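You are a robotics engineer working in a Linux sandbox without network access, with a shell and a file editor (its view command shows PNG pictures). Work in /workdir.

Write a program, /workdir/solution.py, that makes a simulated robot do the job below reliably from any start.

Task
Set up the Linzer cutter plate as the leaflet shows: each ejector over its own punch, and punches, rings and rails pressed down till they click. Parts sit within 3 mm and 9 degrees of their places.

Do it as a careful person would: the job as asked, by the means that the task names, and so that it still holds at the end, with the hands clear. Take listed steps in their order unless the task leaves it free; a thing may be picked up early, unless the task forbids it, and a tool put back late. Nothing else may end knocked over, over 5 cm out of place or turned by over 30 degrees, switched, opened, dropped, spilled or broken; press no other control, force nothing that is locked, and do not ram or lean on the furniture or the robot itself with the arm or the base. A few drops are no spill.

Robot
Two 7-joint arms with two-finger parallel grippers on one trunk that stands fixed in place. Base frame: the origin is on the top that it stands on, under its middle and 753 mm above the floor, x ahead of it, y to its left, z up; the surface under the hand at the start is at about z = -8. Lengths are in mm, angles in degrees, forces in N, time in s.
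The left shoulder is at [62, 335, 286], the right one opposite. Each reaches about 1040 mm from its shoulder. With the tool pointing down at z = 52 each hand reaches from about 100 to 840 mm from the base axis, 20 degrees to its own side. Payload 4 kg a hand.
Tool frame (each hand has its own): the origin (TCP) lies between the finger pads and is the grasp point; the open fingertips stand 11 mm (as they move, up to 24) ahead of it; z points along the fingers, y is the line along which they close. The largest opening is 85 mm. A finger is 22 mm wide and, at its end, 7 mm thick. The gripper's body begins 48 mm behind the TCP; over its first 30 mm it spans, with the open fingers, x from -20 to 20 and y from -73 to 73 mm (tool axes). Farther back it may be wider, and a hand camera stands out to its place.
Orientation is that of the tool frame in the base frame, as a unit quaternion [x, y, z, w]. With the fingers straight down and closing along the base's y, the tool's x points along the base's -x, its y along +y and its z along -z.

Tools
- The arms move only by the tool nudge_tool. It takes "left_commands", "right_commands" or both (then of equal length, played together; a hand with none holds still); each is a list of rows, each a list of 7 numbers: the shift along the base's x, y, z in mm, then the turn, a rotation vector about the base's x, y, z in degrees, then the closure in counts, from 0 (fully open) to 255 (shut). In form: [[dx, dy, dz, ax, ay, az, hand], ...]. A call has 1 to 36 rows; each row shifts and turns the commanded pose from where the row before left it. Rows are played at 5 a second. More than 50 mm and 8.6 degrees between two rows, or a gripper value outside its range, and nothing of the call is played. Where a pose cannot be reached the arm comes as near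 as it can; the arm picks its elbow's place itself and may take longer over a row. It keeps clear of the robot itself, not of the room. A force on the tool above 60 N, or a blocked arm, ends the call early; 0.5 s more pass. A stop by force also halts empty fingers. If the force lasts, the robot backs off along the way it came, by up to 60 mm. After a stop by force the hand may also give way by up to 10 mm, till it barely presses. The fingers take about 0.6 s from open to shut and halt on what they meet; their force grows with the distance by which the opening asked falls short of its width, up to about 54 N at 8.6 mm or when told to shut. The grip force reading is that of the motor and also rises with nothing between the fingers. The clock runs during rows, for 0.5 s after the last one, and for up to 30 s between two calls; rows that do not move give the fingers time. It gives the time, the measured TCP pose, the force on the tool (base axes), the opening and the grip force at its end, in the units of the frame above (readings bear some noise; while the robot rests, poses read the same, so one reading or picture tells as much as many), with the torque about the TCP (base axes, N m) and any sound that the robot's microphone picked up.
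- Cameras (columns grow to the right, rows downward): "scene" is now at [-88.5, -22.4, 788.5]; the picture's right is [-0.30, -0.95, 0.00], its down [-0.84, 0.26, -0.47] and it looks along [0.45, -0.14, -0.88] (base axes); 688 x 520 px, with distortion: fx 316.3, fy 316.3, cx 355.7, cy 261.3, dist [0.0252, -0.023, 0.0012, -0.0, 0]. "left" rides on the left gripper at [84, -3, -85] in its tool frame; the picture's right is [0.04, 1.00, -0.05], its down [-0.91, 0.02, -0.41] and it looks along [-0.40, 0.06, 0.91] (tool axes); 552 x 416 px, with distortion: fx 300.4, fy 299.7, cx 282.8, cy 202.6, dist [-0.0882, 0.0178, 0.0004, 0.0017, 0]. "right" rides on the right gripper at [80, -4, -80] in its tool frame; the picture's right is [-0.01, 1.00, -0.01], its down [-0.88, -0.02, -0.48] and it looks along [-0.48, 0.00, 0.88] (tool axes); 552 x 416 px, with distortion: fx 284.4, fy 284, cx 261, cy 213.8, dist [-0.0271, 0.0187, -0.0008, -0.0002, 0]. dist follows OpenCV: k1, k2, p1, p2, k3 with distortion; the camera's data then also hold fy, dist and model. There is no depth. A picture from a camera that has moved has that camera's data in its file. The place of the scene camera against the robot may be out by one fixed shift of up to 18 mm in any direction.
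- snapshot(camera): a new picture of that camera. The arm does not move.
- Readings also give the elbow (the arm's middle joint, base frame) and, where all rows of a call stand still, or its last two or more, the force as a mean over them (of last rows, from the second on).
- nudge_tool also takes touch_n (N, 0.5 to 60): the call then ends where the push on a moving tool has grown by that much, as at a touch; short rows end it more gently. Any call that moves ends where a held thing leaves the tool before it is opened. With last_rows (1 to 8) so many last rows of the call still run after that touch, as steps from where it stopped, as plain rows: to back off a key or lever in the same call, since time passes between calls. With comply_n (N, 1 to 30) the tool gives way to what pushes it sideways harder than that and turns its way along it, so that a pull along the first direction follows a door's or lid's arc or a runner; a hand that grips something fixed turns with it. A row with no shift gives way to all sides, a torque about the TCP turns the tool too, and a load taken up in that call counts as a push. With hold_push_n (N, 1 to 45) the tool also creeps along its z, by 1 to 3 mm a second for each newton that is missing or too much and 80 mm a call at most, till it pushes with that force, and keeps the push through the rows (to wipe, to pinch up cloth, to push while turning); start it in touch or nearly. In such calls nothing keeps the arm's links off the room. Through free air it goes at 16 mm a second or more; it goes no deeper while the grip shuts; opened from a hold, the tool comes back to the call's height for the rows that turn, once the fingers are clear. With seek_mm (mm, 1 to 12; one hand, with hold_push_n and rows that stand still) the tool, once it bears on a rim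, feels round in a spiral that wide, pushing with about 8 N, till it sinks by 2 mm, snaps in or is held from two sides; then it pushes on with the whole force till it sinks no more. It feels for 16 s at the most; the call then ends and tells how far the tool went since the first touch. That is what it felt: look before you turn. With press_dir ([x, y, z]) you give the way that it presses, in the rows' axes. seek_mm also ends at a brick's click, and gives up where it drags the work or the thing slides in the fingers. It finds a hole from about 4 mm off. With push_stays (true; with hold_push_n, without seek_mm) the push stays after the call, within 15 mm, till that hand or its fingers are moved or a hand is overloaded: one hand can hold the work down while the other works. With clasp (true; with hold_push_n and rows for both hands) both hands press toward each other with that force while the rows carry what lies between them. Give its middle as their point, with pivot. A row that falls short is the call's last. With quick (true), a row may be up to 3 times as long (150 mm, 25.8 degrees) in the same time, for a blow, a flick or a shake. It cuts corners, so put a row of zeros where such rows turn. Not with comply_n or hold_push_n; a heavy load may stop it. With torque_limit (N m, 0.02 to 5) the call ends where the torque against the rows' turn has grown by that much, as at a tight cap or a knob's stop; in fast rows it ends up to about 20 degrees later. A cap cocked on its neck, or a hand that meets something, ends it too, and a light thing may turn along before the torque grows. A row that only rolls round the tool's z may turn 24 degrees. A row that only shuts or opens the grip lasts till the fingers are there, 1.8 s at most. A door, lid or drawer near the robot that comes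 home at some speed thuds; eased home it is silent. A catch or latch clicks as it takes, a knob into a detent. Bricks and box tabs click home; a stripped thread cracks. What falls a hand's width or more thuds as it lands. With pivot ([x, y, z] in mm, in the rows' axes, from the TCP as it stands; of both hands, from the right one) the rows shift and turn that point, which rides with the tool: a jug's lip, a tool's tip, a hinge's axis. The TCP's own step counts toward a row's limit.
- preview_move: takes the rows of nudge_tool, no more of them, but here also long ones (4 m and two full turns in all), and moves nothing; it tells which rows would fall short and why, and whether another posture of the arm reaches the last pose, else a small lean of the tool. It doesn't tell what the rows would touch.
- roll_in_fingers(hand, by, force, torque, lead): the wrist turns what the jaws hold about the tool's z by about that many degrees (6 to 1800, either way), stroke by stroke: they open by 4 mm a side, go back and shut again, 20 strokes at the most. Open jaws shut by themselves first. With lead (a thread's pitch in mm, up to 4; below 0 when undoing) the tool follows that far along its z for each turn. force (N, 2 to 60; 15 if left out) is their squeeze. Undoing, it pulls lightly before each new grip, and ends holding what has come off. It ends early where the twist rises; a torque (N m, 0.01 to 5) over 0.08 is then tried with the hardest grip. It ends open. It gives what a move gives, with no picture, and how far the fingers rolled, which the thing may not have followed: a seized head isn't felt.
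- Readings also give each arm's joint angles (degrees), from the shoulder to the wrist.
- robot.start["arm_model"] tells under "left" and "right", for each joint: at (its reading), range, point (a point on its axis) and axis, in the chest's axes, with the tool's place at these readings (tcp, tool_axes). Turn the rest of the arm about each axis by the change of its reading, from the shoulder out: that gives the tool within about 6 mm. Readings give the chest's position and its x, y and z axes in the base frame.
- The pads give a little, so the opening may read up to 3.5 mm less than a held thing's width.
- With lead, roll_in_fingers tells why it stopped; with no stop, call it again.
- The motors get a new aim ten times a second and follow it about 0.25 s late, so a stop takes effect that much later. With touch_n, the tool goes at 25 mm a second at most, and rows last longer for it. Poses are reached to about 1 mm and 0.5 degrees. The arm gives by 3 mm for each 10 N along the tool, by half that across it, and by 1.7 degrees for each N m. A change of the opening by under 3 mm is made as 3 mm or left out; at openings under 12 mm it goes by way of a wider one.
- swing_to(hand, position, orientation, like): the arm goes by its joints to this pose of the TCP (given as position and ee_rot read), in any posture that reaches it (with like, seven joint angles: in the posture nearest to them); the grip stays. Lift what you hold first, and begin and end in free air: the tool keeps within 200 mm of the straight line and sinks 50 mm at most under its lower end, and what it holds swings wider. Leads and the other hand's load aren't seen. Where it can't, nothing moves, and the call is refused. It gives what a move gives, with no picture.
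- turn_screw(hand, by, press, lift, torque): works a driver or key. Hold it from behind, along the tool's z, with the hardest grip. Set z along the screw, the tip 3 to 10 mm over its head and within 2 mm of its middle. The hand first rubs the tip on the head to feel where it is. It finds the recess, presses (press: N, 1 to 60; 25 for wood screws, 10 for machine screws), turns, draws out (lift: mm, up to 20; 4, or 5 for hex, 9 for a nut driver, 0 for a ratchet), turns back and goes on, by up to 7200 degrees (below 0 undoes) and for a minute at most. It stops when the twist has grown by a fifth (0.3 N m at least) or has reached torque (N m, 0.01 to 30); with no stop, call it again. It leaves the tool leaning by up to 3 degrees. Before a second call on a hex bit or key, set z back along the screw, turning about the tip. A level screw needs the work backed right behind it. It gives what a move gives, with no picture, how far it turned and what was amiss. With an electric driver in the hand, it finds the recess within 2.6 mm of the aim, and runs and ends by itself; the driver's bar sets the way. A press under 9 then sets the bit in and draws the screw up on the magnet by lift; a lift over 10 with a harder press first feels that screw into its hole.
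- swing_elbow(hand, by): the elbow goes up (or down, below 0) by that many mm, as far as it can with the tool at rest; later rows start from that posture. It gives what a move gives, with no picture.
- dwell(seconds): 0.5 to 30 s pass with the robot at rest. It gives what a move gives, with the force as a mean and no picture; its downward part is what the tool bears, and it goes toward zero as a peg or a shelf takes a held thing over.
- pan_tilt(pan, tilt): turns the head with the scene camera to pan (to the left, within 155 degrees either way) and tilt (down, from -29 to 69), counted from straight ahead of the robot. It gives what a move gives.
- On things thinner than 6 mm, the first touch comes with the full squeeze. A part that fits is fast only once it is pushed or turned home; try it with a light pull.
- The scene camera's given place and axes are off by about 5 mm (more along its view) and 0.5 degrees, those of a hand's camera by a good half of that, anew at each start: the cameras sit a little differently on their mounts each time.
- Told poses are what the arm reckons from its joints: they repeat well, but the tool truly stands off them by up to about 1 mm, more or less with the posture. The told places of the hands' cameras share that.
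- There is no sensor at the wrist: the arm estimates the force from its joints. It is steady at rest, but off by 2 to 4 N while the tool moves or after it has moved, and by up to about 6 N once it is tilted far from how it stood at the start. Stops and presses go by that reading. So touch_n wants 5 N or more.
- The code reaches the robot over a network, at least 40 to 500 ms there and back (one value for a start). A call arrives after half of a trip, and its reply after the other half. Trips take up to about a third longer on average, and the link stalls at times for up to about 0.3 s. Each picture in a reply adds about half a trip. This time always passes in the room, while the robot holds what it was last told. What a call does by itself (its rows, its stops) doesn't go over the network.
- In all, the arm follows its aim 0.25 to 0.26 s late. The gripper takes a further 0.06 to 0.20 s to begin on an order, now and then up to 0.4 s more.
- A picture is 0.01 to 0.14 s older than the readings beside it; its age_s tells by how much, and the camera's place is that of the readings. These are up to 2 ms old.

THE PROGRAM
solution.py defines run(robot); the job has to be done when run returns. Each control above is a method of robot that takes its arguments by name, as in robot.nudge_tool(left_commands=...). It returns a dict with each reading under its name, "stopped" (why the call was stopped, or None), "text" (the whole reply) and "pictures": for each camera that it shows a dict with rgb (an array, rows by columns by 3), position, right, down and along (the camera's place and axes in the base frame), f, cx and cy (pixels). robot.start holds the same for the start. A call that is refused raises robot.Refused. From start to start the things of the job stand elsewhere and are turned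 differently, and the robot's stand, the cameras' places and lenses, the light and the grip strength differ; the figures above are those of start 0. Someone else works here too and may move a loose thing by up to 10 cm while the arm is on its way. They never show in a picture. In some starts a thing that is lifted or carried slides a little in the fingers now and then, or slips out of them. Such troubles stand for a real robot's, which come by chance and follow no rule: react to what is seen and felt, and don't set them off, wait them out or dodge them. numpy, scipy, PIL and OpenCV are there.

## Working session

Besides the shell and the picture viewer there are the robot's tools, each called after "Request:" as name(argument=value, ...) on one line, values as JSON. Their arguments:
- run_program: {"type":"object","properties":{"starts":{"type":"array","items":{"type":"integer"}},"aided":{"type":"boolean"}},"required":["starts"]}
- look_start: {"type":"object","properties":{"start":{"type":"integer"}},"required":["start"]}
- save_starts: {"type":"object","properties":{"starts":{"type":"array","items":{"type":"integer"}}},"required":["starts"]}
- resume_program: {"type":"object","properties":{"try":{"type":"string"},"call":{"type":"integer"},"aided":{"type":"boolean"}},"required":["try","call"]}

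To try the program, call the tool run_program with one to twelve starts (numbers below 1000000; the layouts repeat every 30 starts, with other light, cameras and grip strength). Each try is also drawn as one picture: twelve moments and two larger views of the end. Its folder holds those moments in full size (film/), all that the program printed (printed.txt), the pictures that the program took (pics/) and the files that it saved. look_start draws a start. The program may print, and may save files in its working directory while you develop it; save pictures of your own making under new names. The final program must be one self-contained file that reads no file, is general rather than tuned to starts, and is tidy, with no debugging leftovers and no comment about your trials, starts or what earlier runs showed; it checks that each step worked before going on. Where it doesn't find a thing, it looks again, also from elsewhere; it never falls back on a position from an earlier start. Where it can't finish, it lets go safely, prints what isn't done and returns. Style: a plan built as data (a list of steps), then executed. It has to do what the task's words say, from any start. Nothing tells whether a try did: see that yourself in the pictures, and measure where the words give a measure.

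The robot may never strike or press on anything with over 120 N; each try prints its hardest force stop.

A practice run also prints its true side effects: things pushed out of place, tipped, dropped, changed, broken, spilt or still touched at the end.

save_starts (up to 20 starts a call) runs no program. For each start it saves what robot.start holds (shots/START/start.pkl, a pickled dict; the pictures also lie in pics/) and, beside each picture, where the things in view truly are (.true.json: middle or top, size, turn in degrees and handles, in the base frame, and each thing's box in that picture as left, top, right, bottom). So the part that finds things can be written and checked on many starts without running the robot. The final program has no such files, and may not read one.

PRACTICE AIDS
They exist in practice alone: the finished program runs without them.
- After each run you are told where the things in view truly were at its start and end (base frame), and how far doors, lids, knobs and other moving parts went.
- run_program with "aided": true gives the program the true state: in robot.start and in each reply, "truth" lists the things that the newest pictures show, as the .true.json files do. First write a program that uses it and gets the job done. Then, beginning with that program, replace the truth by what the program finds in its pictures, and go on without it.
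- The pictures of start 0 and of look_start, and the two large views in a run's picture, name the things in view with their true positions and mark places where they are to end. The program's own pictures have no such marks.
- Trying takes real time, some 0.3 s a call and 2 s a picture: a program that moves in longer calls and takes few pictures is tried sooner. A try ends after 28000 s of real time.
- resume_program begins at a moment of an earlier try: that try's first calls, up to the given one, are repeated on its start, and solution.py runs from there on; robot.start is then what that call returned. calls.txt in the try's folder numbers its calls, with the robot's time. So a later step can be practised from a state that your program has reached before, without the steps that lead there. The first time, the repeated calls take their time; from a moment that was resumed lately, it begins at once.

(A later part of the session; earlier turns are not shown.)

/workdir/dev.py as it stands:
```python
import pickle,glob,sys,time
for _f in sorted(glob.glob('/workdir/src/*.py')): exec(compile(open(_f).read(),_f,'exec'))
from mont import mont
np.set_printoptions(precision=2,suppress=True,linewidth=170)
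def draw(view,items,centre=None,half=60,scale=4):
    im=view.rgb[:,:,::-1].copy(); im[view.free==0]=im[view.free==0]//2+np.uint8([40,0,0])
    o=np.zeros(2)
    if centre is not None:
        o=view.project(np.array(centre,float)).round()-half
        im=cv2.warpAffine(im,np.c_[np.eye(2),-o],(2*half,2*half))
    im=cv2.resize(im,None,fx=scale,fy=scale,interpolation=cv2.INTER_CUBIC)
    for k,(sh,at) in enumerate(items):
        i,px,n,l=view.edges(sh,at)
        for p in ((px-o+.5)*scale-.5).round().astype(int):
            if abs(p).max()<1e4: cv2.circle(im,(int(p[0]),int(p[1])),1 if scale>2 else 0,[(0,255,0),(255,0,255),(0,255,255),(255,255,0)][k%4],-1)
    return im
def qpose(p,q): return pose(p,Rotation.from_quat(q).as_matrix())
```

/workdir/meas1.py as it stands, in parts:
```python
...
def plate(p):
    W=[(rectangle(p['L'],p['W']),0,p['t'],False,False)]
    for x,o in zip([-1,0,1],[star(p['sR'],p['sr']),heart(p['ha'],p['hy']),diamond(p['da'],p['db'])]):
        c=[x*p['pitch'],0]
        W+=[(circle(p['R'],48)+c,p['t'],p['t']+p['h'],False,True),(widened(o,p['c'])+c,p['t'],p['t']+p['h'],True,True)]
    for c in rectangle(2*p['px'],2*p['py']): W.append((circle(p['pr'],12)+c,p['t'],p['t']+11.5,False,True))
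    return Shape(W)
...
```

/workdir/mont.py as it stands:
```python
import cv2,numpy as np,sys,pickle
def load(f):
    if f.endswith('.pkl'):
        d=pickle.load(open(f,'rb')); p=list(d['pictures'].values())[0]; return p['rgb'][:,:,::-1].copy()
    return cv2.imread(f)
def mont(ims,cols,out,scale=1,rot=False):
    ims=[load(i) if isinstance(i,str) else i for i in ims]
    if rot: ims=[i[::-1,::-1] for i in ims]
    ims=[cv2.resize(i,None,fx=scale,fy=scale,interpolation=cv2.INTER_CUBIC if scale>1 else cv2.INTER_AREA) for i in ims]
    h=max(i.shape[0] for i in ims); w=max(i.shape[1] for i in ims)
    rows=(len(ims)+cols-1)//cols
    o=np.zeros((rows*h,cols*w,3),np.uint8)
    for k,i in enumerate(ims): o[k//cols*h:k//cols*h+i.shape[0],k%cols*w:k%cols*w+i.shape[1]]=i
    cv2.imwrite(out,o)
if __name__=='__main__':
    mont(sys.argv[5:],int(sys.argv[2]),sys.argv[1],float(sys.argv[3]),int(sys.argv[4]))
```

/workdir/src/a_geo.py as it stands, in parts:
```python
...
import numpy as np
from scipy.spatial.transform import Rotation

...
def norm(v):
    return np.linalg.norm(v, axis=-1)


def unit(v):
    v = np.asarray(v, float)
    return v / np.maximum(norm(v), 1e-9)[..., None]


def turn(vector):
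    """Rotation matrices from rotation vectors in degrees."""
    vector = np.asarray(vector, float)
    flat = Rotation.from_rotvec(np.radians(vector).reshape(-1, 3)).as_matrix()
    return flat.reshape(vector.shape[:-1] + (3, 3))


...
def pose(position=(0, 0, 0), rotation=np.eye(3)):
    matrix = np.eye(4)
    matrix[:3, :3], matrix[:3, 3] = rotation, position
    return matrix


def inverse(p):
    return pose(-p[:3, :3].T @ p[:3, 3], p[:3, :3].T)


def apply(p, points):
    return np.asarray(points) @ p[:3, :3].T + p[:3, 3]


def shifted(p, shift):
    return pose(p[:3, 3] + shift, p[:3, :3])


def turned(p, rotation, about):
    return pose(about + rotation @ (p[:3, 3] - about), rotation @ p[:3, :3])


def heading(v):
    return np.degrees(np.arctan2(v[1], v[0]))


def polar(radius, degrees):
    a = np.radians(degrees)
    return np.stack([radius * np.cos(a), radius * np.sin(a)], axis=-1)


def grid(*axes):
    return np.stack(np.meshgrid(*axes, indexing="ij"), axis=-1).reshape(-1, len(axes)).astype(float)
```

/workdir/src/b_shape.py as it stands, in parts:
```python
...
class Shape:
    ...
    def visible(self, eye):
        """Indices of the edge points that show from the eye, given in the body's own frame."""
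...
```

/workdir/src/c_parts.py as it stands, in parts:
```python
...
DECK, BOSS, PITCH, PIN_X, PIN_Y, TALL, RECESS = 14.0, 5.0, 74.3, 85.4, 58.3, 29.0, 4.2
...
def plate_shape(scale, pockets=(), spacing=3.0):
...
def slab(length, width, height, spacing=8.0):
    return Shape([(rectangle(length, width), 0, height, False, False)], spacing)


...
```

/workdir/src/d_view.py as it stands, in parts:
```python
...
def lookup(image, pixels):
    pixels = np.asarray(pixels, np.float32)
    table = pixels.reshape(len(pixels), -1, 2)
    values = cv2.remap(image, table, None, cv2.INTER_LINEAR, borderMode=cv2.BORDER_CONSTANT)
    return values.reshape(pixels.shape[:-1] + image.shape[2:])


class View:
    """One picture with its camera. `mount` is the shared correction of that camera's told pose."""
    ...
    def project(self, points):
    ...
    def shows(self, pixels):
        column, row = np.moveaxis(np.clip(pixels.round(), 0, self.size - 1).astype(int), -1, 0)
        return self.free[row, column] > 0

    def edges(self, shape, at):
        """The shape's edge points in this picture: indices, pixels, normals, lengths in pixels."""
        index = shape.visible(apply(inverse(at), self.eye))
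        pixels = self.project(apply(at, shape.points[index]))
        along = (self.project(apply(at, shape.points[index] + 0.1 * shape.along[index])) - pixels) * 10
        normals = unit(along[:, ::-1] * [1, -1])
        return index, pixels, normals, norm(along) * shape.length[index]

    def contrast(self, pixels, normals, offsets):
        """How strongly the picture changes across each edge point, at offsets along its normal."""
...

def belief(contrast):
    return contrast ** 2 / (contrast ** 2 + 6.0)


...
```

View /workdir/start0/pics/000_scene.png

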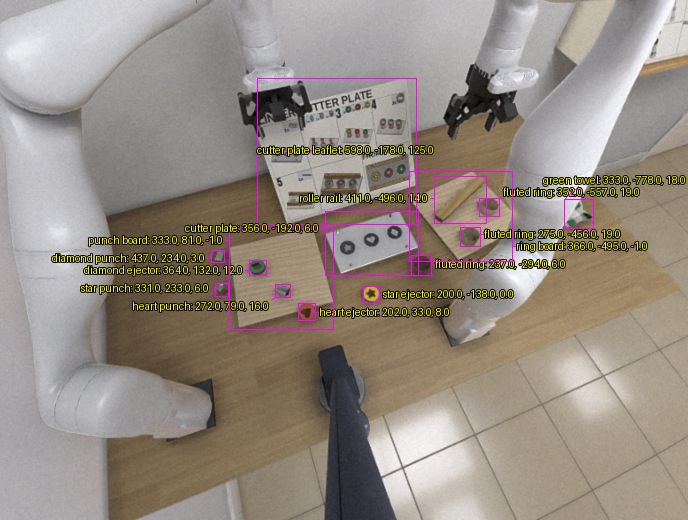

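```bash
cd /workdir && head -60 lst.txt && cat runs/005_start1/printed.txt | head -30 && cat shots/0/pics/*scene*.true.json | head -c 1500
```

```text
--- 0 [543.6, -26.2, 280.1] [412.8, -440.8, 274.1] [-17.4, 61.7]
   punch board [333, 81, -1] [242, 242, 12] -91.0 0 [-8, 5] slr
   ring board [366, -495, -1] [242, 242, 12] -78.0 0 [-8, 5] slr
   diamond ejector [364, 132, 12] [42, 42, 15] 151.0 0 [5, 19] slr
   heart ejector [202, 33, 8] [42, 42, 15] 32.0 29 [-12, 28] slr
   star ejector [200, -138, 0] [42, 42, 15] 53.0 0 [-8, 7] slr
   cutter plate leaflet [598, -178, 125] [421, 193, 266] -87.0 0 [-8, 258] slr
   cutter plate [356, -192, 6] [234, 137, 27] -87.0 0 [-8, 20] slr
   diamond punch [437, 234, 3] [21, 28, 28] -105.0 90 [-8, 13] slr
   heart punch [272, 79, 16] [24, 23, 28] -39.0 90 [5, 27] slr
   star punch [331, 233, 6] [25, 24, 28] -58.0 0 [-8, 21] slr
   roller rail [411, -496, 14] [215, 18, 28] -63.0 90 [5, 22] slr
   fluted ring [275, -456, 19] [49, 49, 28] 43.0 0 [5, 33] slr
   fluted ring [352, -557, 19] [49, 49, 28] -83.0 0 [5, 33] slr
   fluted ring [237, -294, 6] [49, 49, 28] -140.0 0 [-8, 21] slr
   green towel [333, -778, 18] None None None None slr
--- 1 [441.1, 129.9, 319.4] [369.9, -273.7, 347.2] [0.8, 61.2]
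   punch board [359, 257, 6] [272, 272, 13] -90.0 0 [0, 12] slr
   ring board [354, -293, 6] [272, 272, 13] -90.0 0 [0, 12] slr
   diamond ejector [411, 280, 20] [43, 43, 15] 77.0 0 [12, 28] slr
   heart ejector [240, 388, 20] [43, 43, 15] -94.0 0 [12, 28] slr
   star ejector [386, 337, 20] [43, 43, 15] 65.0 0 [12, 28] slr
   cutter plate leaflet [600, -20, 136] [430, 197, 272] -90.0 0 [0, 272] slr
   cutter plate [357, -18, 14] [242, 141, 28] -90.0 0 [0, 28] slr
   diamond punch [230, 200, 23] [21, 28, 29] 171.0 90 [12, 34] slr
   heart punch [465, 191, 24] [25, 23, 29] -92.0 90 [12, 36] slr
   star punch [254, 280, 27] [26, 25, 29] -130.0 0 [12, 42] slr
   roller rail [415, -274, 21] [222, 18, 29] -104.0 90 [12, 31] slr
   roller rail [277, -352, 21] [222, 18, 29] 74.0 90 [12, 31] slr
   fluted ring [315, -217, 27] [51, 51, 29] -133.0 0 [12, 42] slr
   fluted ring [201, -233, 22] [51, 51, 29] 21.0 19 [-3, 46] slr
   fluted ring [182, -133, 14] [51, 51, 29] 29.0 0 [0, 29] slr
--- 2 [413.2, 200.8, 330.9] [431.2, -160.2, 270.3] [4.8, 63.0]
   punch board [374, 279, -3] [280, 280, 13] -97.0 0 [-9, 3] slr
   ring board [299, -270, -3] [280, 280, 13] -101.0 0 [-9, 3] slr
   diamond ejector [248, 297, 11] [42, 42, 15] -33.0 0 [3, 18] slr
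   heart ejector [460, 156, 11] [42, 42, 15] -68.0 0 [3, 18] slr
   star ejector [402, 250, 11] [42, 42, 15] 102.0 0 [3, 18] slr
   cutter plate leaflet [596, 16, 114] [390, 179, 246] -97.0 0 [-9, 237] slr
   cutter plate [341, 6, 5] [236, 138, 28] -97.0 0 [-9, 18] slr
   diamond punch [253, 83, 1] [21, 28, 29] 157.0 90 [-9, 12] slr
   heart punch [344, 186, 15] [25, 23, 29] -114.0 90 [3, 26] slr
   star punch [450, 435, 5] [26, 24, 29] -42.0 0 [-9, 19] slr
   roller rail [299, -256, 18] [216, 18, 29] -170.0 0 [3, 32] slr
   roller rail [424, -74, 7] [216, 18, 29] -95.0 90 [-9, 23] slr
   fluted ring [238, -150, 18] [50, 50, 29] 36.0 0 [3, 32] slr
   fluted ring [419, -309, 18] [50, 50, 29] 75.0 0 [3, 32] slr
   fluted ring [196, -87, 11] [50, 50, 29] -51.0 16 [-12, 35] slr
--- 3 [502.1, 208.3, 290.4] [489.0, -237.6, 308.4] [4.4, 66.6]
   punch board [326, 359, -2] [241, 241, 11] -86.0 0 [-8, 3] slr
   ring board [351, -255, -2] [241, 241, 11] -76.0 0 [-8, 3] slr
   diamond ejector [438, 409, 12] [46, 46, 16] -122.0 0 [3, 20] slr
   heart ejector [385, 353, 12] [46, 46, 16] -38.0 0 [3, 20] slr
   star ejector [175, 405, 0] [46, 46, 16] -179.0 0 [-8, 8] slr
   cutter plate leaflet [579, 58, 124] [419, 192, 264] -90.0 0 [-8, 256] slr
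   cutter plate [333, 37, 7] [260, 152, 30] -88.0 0 [-8, 22] slr
   diamond punch [286, 242, 15] [23, 31, 31] 25.0 90 [3, 26] slr
   heart punch [356, 469, 16] [27, 25, 31] -16.0 90 [3, 29] slr
   star punch [209, 147, 8] [28, 27, 31] -144.0 0 [-8, 23] slr
   roller rail [366, -243, 19] [238, 19, 31] 92.0 0 [3, 35] slr
[7 v0] travel right [ 329.43 -489.86  227.24] 36 [-13.   3.   0. 123.  23.  52. -91.] [40. -1. 42.  1. -2. -1.  3.]
[10 v0] travel left [371.92  -0.88 138.09] 11 [51. 34.  0. 94.  7. 58. 45.] [ -9.   1. -14.  -1.   9.   2.  -8.]
[14 v1] travel left [407.2  -30.34 148.6 ] 12 [ 43.  38.   0.  84.  -5.  64. 139.] [-23.   7. -41.  -1.  29.   3. -23.]
[20 v2] travel left [320.18 -40.09 213.66] 35 [  75.   32.   26.   84.   -6.   76. -139.] [ 6.  2. 11.  0. -6.  1.  5.]
[23 v3] travel left [320.18  79.91 213.66] 5 [  77.   21.   36.  103.   -4.   67. -130.] [ 2.  0.  4.  0. -2. -0.  2.]
[25 v4] travel left [320.18 199.91 213.66] 5 [  36.    9.    0.  116.   11.   62. -132.] [37.  2. 44.  1. -8. -1. 11.]
[28 v5] travel left [320.18 319.91 213.66] 5 [  16.    3.    0.  124.   14.   57. -113.] [46. -0. 49.  1. -2. -0.  4.]
[31 v6] travel left [320.18 439.91 213.66] 5 [-10.   2.   0. 125.  15.  52. -88.] [56. -1. 58.  1. -1. -0.  3.]
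[36 v7] travel right [360.82 -26.01 127.25] 25 [ 46.  29.   0. 105.   1.  47.  53.] [ -8.   1. -12.  -0.   8.   1.  -8.]
[40 v8] travel right [393.87 -15.93 140.97] 12 [ 24.  40. -23.  87.   6.  66. 134.] [ -9.   4. -16.  -0.  12.   2. -10.]
[47 v9] travel right [334.13  -9.86 207.24] 35 [  72.   33.   26.   86.   -1.   78. -138.] [11.  4. 18.  0. -9.  1.  9.]
[50 v10] travel right [ 334.13 -129.86  207.24] 5 [  73.   23.   35.  105.    2.   68. -130.] [ 9.  3. 13.  0. -5.  0.  6.]
[53 v11] travel right [ 334.13 -249.86  207.24] 5 [  33.   11.    0.  118.   18.   63. -133.] [ 43.   3.  53.   1. -11.  -3.  16.]
[55 v12] travel right [ 334.13 -369.86  207.24] 5 [  12.    6.    0.  125.   22.   56. -116.] [52.  2. 58.  1. -7. -2. 10.]
[58 v13] travel right [ 334.13 -489.86  207.24] 5 [-13.   6.   0. 125.  25.  48. -94.] [ 58.   3.  65.   1. -11.  -3.  14.]
[61 v13]   reply right swing {} 76.0 [ 334.3 -489.3  206.8] F [-0.6  0.4 -0.4] gap 85.1 []
[63 v14] done
{"time_s": 0.0, "things": [{"name": "star ejector", "centre": [200.0, -138.0, 0.0], "size": [42.0, 42.0, 15.0], "yaw": 53.0, "tilt": 0, "foot_top_z": [-8.0, 7.0], "box": [363, 286, 379, 303]}, {"name": "heart ejector", "centre": [202.0, 33.0, 8.0], "size": [42.0, 42.0, 15.0], "yaw": 32.0, "tilt": 29, "foot_top_z": [-12.0, 28.0], "box": [298, 303, 315, 320]}, {"name": "diamond ejector", "centre": [364.0, 132.0, 12.0], "size": [42.0, 42.0, 15.0], "yaw": 151.0, "tilt": 0, "foot_top_z": [5.0, 19.0], "box": [249, 260, 266, 275]}, {"name": "star punch", "centre": [331.0, 233.0, 6.0], "size": [25.0, 24.0, 28.0], "yaw": -58.0, "tilt": 0, "foot_top_z": [-8.0, 21.0], "box": [215, 283, 228, 296]}, {"name": "fluted ring", "centre": [275.0, -456.0, 19.0], "size": [49.0, 49.0, 28.0], "yaw": 43.0, "tilt": 0, "foot_top_z": [5.0, 33.0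], "box": [460, 227, 480, 246]}, {"name": "heart punch", "centre": [272.0, 79.0, 16.0], "size": [24.0, 23.0, 28.0], "yaw": -39.0, "tilt": 90, "foot_top_z": [5.0, 27.0], "box": [275, 284, 290, 297]}, {"name": "fluted ring", "centre": [352.0, -557.0, 19.0], "size": [49.0, 49.0, 28.0], "yaw": -83.0, "tilt": 0, "foot_top_z": [5.0, 33.0], "box": [479, 198, 499, 216]}, {"name": "diamond punch", "centre": [437.0, 234.0, 3.0], "size": [21.0, 28.0, 28.0], "yaw": -105.0, "tilt": 90, "foot_top_z": [-8.0, 13.0], "box": [211, 250, 224, 262]}, {"name": "fluted ring", "centre": [237.0, -294.0, 6.0], "size": [49.0, 49.0, 28.0], "yaw": -140.0, "tilt": 0, "foot_top_z": [-8.0, 21.0
```

```bash
cd /workdir && python3 - <<'EOF'
s=open('src/d_view.py').read()
i=s.index('def belief')
s=s[:i]
s=s.replace('''    values = cv2.remap(image, table, None, cv2.INTER_LINEAR, borderMode=cv2.BORDER_CONSTANT)
    return values.reshape(pixels.shape[:-1] + image.shape[2:])''','''    values = [cv2.remap(image, table[i:i + 30000], None, cv2.INTER_LINEAR) for i in range(0, len(table), 30000)]
    return np.concatenate(values).reshape(pixels.shape[:-1] + image.shape[2:])''')
s=s.replace('''        """The shape's edge points in this picture: indices, pixels, normals, lengths in pixels."""
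        index = shape.visible(apply(inverse(at), self.eye))
        pixels = self.project(apply(at, shape.points[index]))
''','''        """The shape's edge points that show in this picture: indices, pixels, normals, lengths in pixels."""
        index = shape.visible(apply(inverse(at), self.eye))
        pixels = self.project(apply(at, shape.points[index]))
        shown = self.shows(pixels)
        index, pixels = index[shown], pixels[shown]
''')
open('src/d_view.py','w').write(s)
open('src/e_match.py','w').write('''# --------------------------------------------------------------------------- matching shapes to pictures

CHANCE = 0.35  # the belief in an edge below which it counts against a match


def belief(contrast):
    return contrast ** 2 / (contrast ** 2 + 6.0)


def nearest_edges(view, pixels, normals, reach):
    """Offset to the likeliest picture edge along each normal, and the belief in it."""
    offsets = np.arange(-np.ceil(reach) - 0.5, np.ceil(reach) + 1, 0.5)
    profile = view.contrast(pixels, normals, offsets)
    left, mid, right = profile[:, :-2], profile[:, 1:-1], profile[:, 2:]
    merit = np.sqrt(mid) * belief(mid) * (mid >= left) * (mid > right) * np.exp(-(offsets[1:-1] / reach) ** 2)
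    best = np.arange(len(pixels)), merit.argmax(1)
    bend = np.minimum(left[best] + right[best] - 2 * mid[best], -1e-6)
    offset = offsets[1:-1][best[1]] + np.clip(0.25 * (left[best] - right[best]) / bend, -0.25, 0.25)
    return offset, belief(mid[best]) * (merit[best] > 0)


def adjust(sightings, spreads, reaches):
    """Fits parameters so that the shapes' edges lie on the pictures' edges.

    sightings(parameters) lists (shape, view, pose); such a pose may stretch its shape.
    `spreads` are the parameters' expected errors, `reaches` the search widths in pixels, one a round.
    """
    spreads = np.asarray(spreads, float)
    values = np.zeros(len(spreads))
    for reach in reaches:
        rows, misses, weights = [], [], []
        variants = [sightings(values + step) for step in 0.01 * np.eye(len(values))]
        for k, (shape, view, at) in enumerate(sightings(values)):
            index, pixels, normals, lengths = view.edges(shape, at)
            if len(index):
                miss, trust = nearest_edges(view, pixels, normals, reach)
                moved = np.array([apply(variant[k][2], shape.points[index]) for variant in variants])
                rows.append(((view.project(moved) - pixels) * normals).sum(-1).T * 100)
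                misses.append(miss)
                weights.append(trust * np.minimum(lengths, 6) / 6)
        if not rows:
            break
        rows, misses, weights = np.vstack(rows), np.concatenate(misses), np.concatenate(weights)
        step = np.zeros(len(values))
        for _ in range(3):
            w = weights / (1 + ((misses - rows @ step) / (0.35 * reach)) ** 2)
            step = np.linalg.solve((rows.T * w) @ rows + np.diag(spreads ** -2),
                                   rows.T @ (w * misses) - values / spreads ** 2)
        values = values + step
    return values


def varied(shape, at, values):
    """The pose shifted by the first three values and turned about the shape's middle by the next three."""
    return shifted(turned(at, turn(values[3:6]), apply(at, shape.middle)), values[:3])


def fit(shape, views, start, spreads=(5, 5, 3, 8, 8, 15), reaches=(4, 3, 2, 1.5, 1.5)):
    values = adjust(lambda v: with_views(shape, views, varied(shape, start, v)), spreads, reaches)
    return varied(shape, start, values)


def with_views(shape, views, at):
    return [(shape, view, at) for view in views]


class Match:
    """How well the pictures bear out a pose: the share of its edges that they show, and the sum of evidence."""

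    def __init__(self, shape, views, at):
        self.shape, self.pose, self.middle = shape, at, apply(at, shape.middle)
        self.length = found = 1e-6
        for view in views:
            index, pixels, normals, lengths = view.edges(shape, at)
            if len(index):
                offset, trust = nearest_edges(view, pixels, normals, 1.5)
                lengths = lengths / overlap(pixels, normals, lengths)
                self.length += lengths.sum()
                found += lengths @ (trust * np.exp(-(offset / 1.5) ** 2))
        self.share, self.evidence = found / (self.length + 1), found - CHANCE * self.length


def overlap(pixels, normals, lengths):
    """How many model edges fall together at each of these edge points."""
    a, b = cKDTree(pixels).query_pairs(lengths.max() + 1, output_type="ndarray").T
    apart = pixels[a] - pixels[b]
    across, along = (apart * normals[a]).sum(1), (apart * normals[a, ::-1] * [1, -1]).sum(1)
    common = np.clip((lengths[a] + lengths[b]) / 2 - abs(along), 0, np.minimum(lengths[a], lengths[b]))
    common *= np.exp(-(across / 1.8) ** 2) * (normals[a] * normals[b]).sum(1) ** 8
    return 1 + (np.bincount(a, common, len(pixels)) + np.bincount(b, common, len(pixels))) / (lengths + 1e-6)


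def edge_maps(view, middle, half, step, directions=12):
    """Evidence for edges of each direction, on a level grid about the middle."""
    cells = np.arange(-half, half + 1) * step
    points = middle + grid(cells, cells, [0])
    pixels = view.project(points)
    shown = view.shows(pixels)
    maps = np.zeros((directions, len(points)), np.float32)
    if shown.any():
        rates = np.array([view.project(points[shown] + axis) - pixels[shown] for axis in (X, Y)])
        slack = 0.6 * step * np.median(norm(rates))
        offsets = np.linspace(-slack, slack, int(1.5 * slack) + 2)
        for k, way in enumerate(polar(1, np.arange(directions) * 180 / directions)):
            normals = unit(np.tensordot(way, rates, 1)[:, ::-1] * [1, -1])
            maps[k, shown] = belief(view.contrast(pixels[shown], normals, offsets).max(1)) - CHANCE
    return maps.reshape(directions, len(cells), len(cells))


def scan(guesses, views, reach, step):
    """Slides each guess (shape, pose) over the table. Gives (evidence, shape, pose) at its best place, best first."""
    middles = np.array([apply(at, shape.middle) for shape, at in guesses])
    middle, count = middles.mean(0), int(reach / step)
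    rim = int((1.5 * max(shape.radius for shape, _ in guesses) + norm(middles - middle).max()) / step)
    scores = np.zeros((len(guesses), 2 * count + 1, 2 * count + 1), np.float32)
    for view in views:
        maps, eye = edge_maps(view, middle, count + rim, step), view.eye
        if not maps.any():
            continue
        windows = np.lib.stride_tricks.sliding_window_view(maps, scores.shape[1:], axis=(1, 2))
        for score, (shape, at) in zip(scores, guesses):
            index = shape.visible((eye - at[:3, 3]) @ at[:3, :3])
            rays = apply(at, [shape.points[index], shape.points[index] + shape.along[index]]) - eye
            near, far = (eye - middle + rays * (middle[2] - eye[2]) / rays[..., 2:])[..., :2]
            bins = np.round(heading((far - near).T) * len(maps) / 180).astype(int) % len(maps)
            i, j = np.clip(np.round(near / step).astype(int) + rim, 0, 2 * rim).T
            score += np.tensordot(np.float32(norm(far - near) * shape.length[index]), windows[bins, i, j], 1)
    shifts = (np.array(np.unravel_index(scores.reshape(len(scores), -1).argmax(1), scores.shape[1:])).T - count) * step
    found = [(score.max(), shape, shifted(at, [*shift, 0])) for score, (shape, at), shift in zip(scores, guesses, shifts)]
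    return sorted(found, key=lambda entry: -entry[0])


''')
s=open('src/a_geo.py').read()
s=s.replace("from scipy.spatial.transform","from scipy.spatial import cKDTree\nfrom scipy.spatial.transform")
open('src/a_geo.py','w').write(s)
EOF
cat > t1.py <<'EOF'
exec(open('dev.py').read())
def find_plate(views,centres,reach,floor=-5):
    shapes=[plate_shape(s,spacing=12) for s in (0.93,1.0,1.07)]
    found=[]
    for c in centres:
        found+=scan([(sh,pose([*c,floor],turn(Z*a))) for sh in shapes for a in range(-180,0,5)],views,reach,5)[:3]
    found.sort(key=lambda e:-e[0])
    ms=[]
    for _,sh,at in found[:6]:
        f=lambda v: varied(sh,at,v)@np.diag([1+v[6]/100]*3+[1])
        v=adjust(lambda v: with_views(sh,views,f(v)),[10,10,.1,.01,.01,5,3],[3,2,1.5])
        sc=sh.height/DECK*(1+v[6]/100)
        m=Match(plate_shape(sc),views,varied(sh,at,v)); m.scale=sc; ms.append(m)
    return sorted(ms,key=lambda m:-m.evidence)
import json
for s in range(int(sys.argv[1]),int(sys.argv[2])):
    st=pickle.load(open(f'shots/{s}/start.pkl','rb'))
    T={t['name']:t for f in glob.glob(f'shots/{s}/pics/*.true.json') for t in json.load(open(f))['things']}
    v=View(st['pictures']['scene'],np.eye(4)); t=time.time()
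    ms=find_plate([v],grid([370],[-450,-150,150,450]),160)
    p=T.get('cutter plate',dict(centre=[0,0,0],yaw=0,size=[240])); m=ms[0]
    o=[x for x in ms if norm(x.middle-m.middle)>30]
    print(s,(m.middle-p['centre'])[:2].round(),round(heading(m.pose[:3,0])-p['yaw']),round(m.scale/(p['size'][0]/240),2),round(m.share,2),round(m.evidence),[(round(x.share,2),round(x.evidence)) for x in o[:1]],round(time.time()-t,1))
EOF
export OMP_NUM_THREADS=1 OPENBLAS_NUM_THREADS=1; python3 t1.py 0 20 > /tmp/a.txt & OMP_NUM_THREADS=1 python3 t1.py 20 40 > /tmp/b.txt; wait; cat /tmp/a.txt /tmp/b.txt | sed 's/np.float64//g'
```

```text
0 [ 11. -19.] 0 1.02 0.8 226 [((0.51), 84)] 0.8
1 [10. -4.] 0 1.01 0.85 234 [] 0.8
2 [0. 7.] 0 1.01 0.83 210 [] 0.8
3 [  9. -15.] 0 1.0 0.77 243 [] 0.8
4 [-11.  -4.] -1 1.0 0.8 232 [] 0.8
5 [ -2. -12.] 0 1.01 0.85 237 [((0.52), 103)] 0.9
6 [ 5. 15.] 0 1.01 0.89 284 [((0.54), 101)] 0.9
7 [-8.  3.] 0 1.0 0.86 289 [((0.44), 53)] 0.8
8 [8. 7.] 0 0.99 0.85 190 [] 0.8
9 [-3. 19.] 1 1.0 0.86 213 [] 0.8
10 [-2. 19.] 0 1.01 0.87 283 [((0.48), 74)] 0.8
11 [10.  3.] 0 1.01 0.85 271 [((0.45), 65)] 0.9
12 [ 5. 10.] 0 0.99 0.8 189 [] 0.8
13 [-2. 13.] 0 1.02 0.91 341 [((0.55), 134)] 0.9
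14 [15.  5.] 0 1.02 0.78 242 [((0.49), 75)] 0.8
15 [-4. 15.] -1 1.03 0.79 307 [] 0.8
16 [10. 19.] -1 1.01 0.84 233 [((0.5), 70)] 0.8
17 [-5. -2.] 0 1.01 0.86 272 [] 0.8
18 [-4.  9.] -1 1.0 0.79 204 [((0.47), 58)] 0.8
19 [-11.  -7.] 0 1.01 0.84 240 [] 0.8
20 [-12.  -3.] 1 1.0 0.83 246 [((0.52), 97)] 0.8
21 [-15.  -1.] -1 1.01 0.9 272 [((0.45), 56)] 0.8
22 [9. 7.] 0 1.0 0.88 313 [((0.53), 105)] 0.9
23 [ 14. -10.] 0 1.01 0.85 207 [] 0.8
24 [ 6. -0.] 1 1.02 0.82 236 [((0.41), 29)] 0.8
25 [-8.  9.] -1 0.99 0.86 196 [] 0.8
26 [3. 5.] 0 1.0 0.88 336 [((0.44), 48)] 0.9
27 [2. 8.] 0 1.01 0.85 255 [((0.51), 81)] 0.8
28 [ 2. -5.] 0 1.01 0.82 230 [((0.54), 87)] 0.8
29 [20. -8.] 0 1.0 0.84 244 [] 0.8
30 [ 2. -3.] 1 1.0 0.9 282 [((0.59), 121)] 0.8
31 [-1. -2.] -1 1.03 0.89 337 [] 0.8
32 [15. -0.] 1 1.01 0.9 346 [] 0.8
33 [ 4. 10.] -1 1.01 0.9 329 [((0.49), 79)] 0.9
34 [-16.  -0.] 0 0.99 0.8 288 [] 0.8
35 [ -1. -12.] 0 1.0 0.86 306 [((0.54), 126)] 0.9
36 [13. 11.] 0 1.0 0.87 255 [((0.53), 91)] 0.9
37 [-4. -9.] 0 1.0 0.85 292 [((0.47), 71)] 0.8
38 [ 8. -7.] 0 1.01 0.8 224 [] 0.8
39 [ 4. -4.] 0 0.99 0.83 263 [] 0.8
```

```bash
cd /workdir && cat > t2.py <<'EOF'
exec(open('t1.py').read().split('import json')[0])
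import json
def find_leaflet(view,plate):
    guesses=[]
    for width in range(370,470,15):
        card=slab(width,0.78*width,2,20)
        for x,y,a in grid([-40,0,40],[110,150,190],range(-20,21,4)):
            guesses.append((card,plate@pose([x,y,0],turn(Z*a)@turn(54*X))@pose([0,0.39*width,0])))
    ms=[Match(sh,[view],fit(sh,[view],at,(10,10,3,2,.01,4),(3,2,1.5))) for _,sh,at in scan(guesses,[view],20,5)[:8]]
    return max(ms,key=lambda m:m.evidence)
for s in range(int(sys.argv[1]),int(sys.argv[2])):
    st=pickle.load(open(f'shots/{s}/start.pkl','rb'))
    T={t['name']:t for f in glob.glob(f'shots/{s}/pics/*.true.json') for t in json.load(open(f))['things']}
    v=View(st['pictures']['scene'],np.eye(4)); 
    pm=find_plate([v],grid([370],[-450,-150,150,450]),160)[0];t=time.time()
    m=find_leaflet(v,pm.pose); L=T['cutter plate leaflet']
    print(s,(m.middle-L['centre']-(pm.middle-T['cutter plate']['centre']+[0,0,7])).round(),round(heading(m.pose[:3,0])-L['yaw']),round(m.shape.outline[0,0]*2-L['size'][0]),round(m.share,2),round(m.evidence),round(time.time()-t,1),end=' | ')
EOF
export OMP_NUM_THREADS=1 OPENBLAS_NUM_THREADS=1; python3 t2.py 0 20 > /tmp/a.txt & OMP_NUM_THREADS=1 python3 t2.py 20 40 > /tmp/b.txt; wait; cat /tmp/a.txt /tmp/b.txt | sed 's/np.float64//g'
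```

```text
0 [ -5.  22. -10.] 0 -36 0.63 133 0.3 | 1 [-48.  -1.  -2.] -1 0 0.63 137 0.3 | 2 [-14.   2.  -6.] 1 -20 0.76 174 0.3 | 3 [-69.  -2.  -4.] 1 -19 0.6 138 0.3 | 4 [ -1. -25. -10.] 1 -32 0.72 170 0.3 | 5 [-36.  -0.   0.] 0 -7 0.62 130 0.3 | 6 [-33.  -4.  -1.] 0 -9 0.64 164 0.3 | 7 [ -4.  17. -12.] 0 -32 0.66 157 0.3 | 8 [-17.  -2.  -5.] -4 -18 0.75 152 0.3 | 9 [-19.  -3.  -7.] -3 -17 0.64 119 0.3 | 10 [-61.  -6.  -8.] 6 -26 0.58 115 0.3 | 11 [ -6. -43. -24.] 1 -69 0.63 145 0.3 | 12 [-14. -14.  -8.] -3 -28 0.65 126 0.3 | 13 [ -7. -10.  -1.] 1 -13 0.68 175 0.3 | 14 [ -8.  44. -23.] -1 -69 0.69 160 0.3 | 15 [-31.  -3.   2.] -3 12 0.56 146 0.3 | 16 [ -2. -22. -11.] 0 -31 0.74 159 0.3 | 17 [ -3. -23.  -7.] 0 -34 0.74 201 0.3 | 18 [ 43. -74. -21.] 1 -69 0.64 123 0.3 | 19 [-58.   3.  -7.] 0 -24 0.57 116 0.2 | 20 [-67.  -6.  -6.] 1 -30 0.62 135 0.3 | 21 [-35.   2.   0.] -1 -9 0.65 172 0.3 | 22 [-40.   1.  -4.] 0 -5 0.6 148 0.3 | 23 [ -6. -26. -11.] 0 -39 0.64 130 0.3 | 24 [ -1. -25.  -9.] 1 -26 0.65 136 0.3 | 25 [-19. -11.  -8.] -1 -19 0.73 163 0.3 | 26 [ -2. -21. -13.] 0 -34 0.71 208 0.3 | 27 [  2.  15. -12.] -1 -24 0.62 146 0.3 | 28 [-20. -32. -19.] -1 -55 0.53 85 0.3 | 29 [-17.  -9.  -5.] -2 -22 0.75 178 0.3 | 30 [-6. 20. -9.] -1 -36 0.75 208 0.3 | 31 [-17. -40. -19.] 0 -60 0.67 166 0.3 | 32 [ -7. -10.  -9.] -3 -20 0.67 183 0.3 | 33 [-69.  -2.  -2.] 1 -19 0.6 140 0.3 | 34 [ -0. -22. -14.] 1 -32 0.66 185 0.3 | 35 [ -8. -21. -10.] 1 -37 0.71 201 0.3 | 36 [ -8. -21.  -9.] 0 -39 0.78 211 0.3 | 37 [-15.  -5.  -4.] -6 -17 0.62 146 0.3 | 38 [-11.   9.  -6.] 0 -18 0.63 124 0.3 | 39 [ -4. -16. -15.] 0 -32 0.7 162 0.2 | 
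```

```bash
cd /workdir && cat > /tmp/m.py <<'EOF'
exec(open('dev.py').read())
ims=[pickle.load(open(f'shots/{s}/start.pkl','rb'))['pictures']['scene']['rgb'][50:350,140:560,::-1] for s in range(0,30)]
mont(ims,5,'v/a.png',0.85)
EOF
python3 /tmp/m.py
```

```text
(no output)
```

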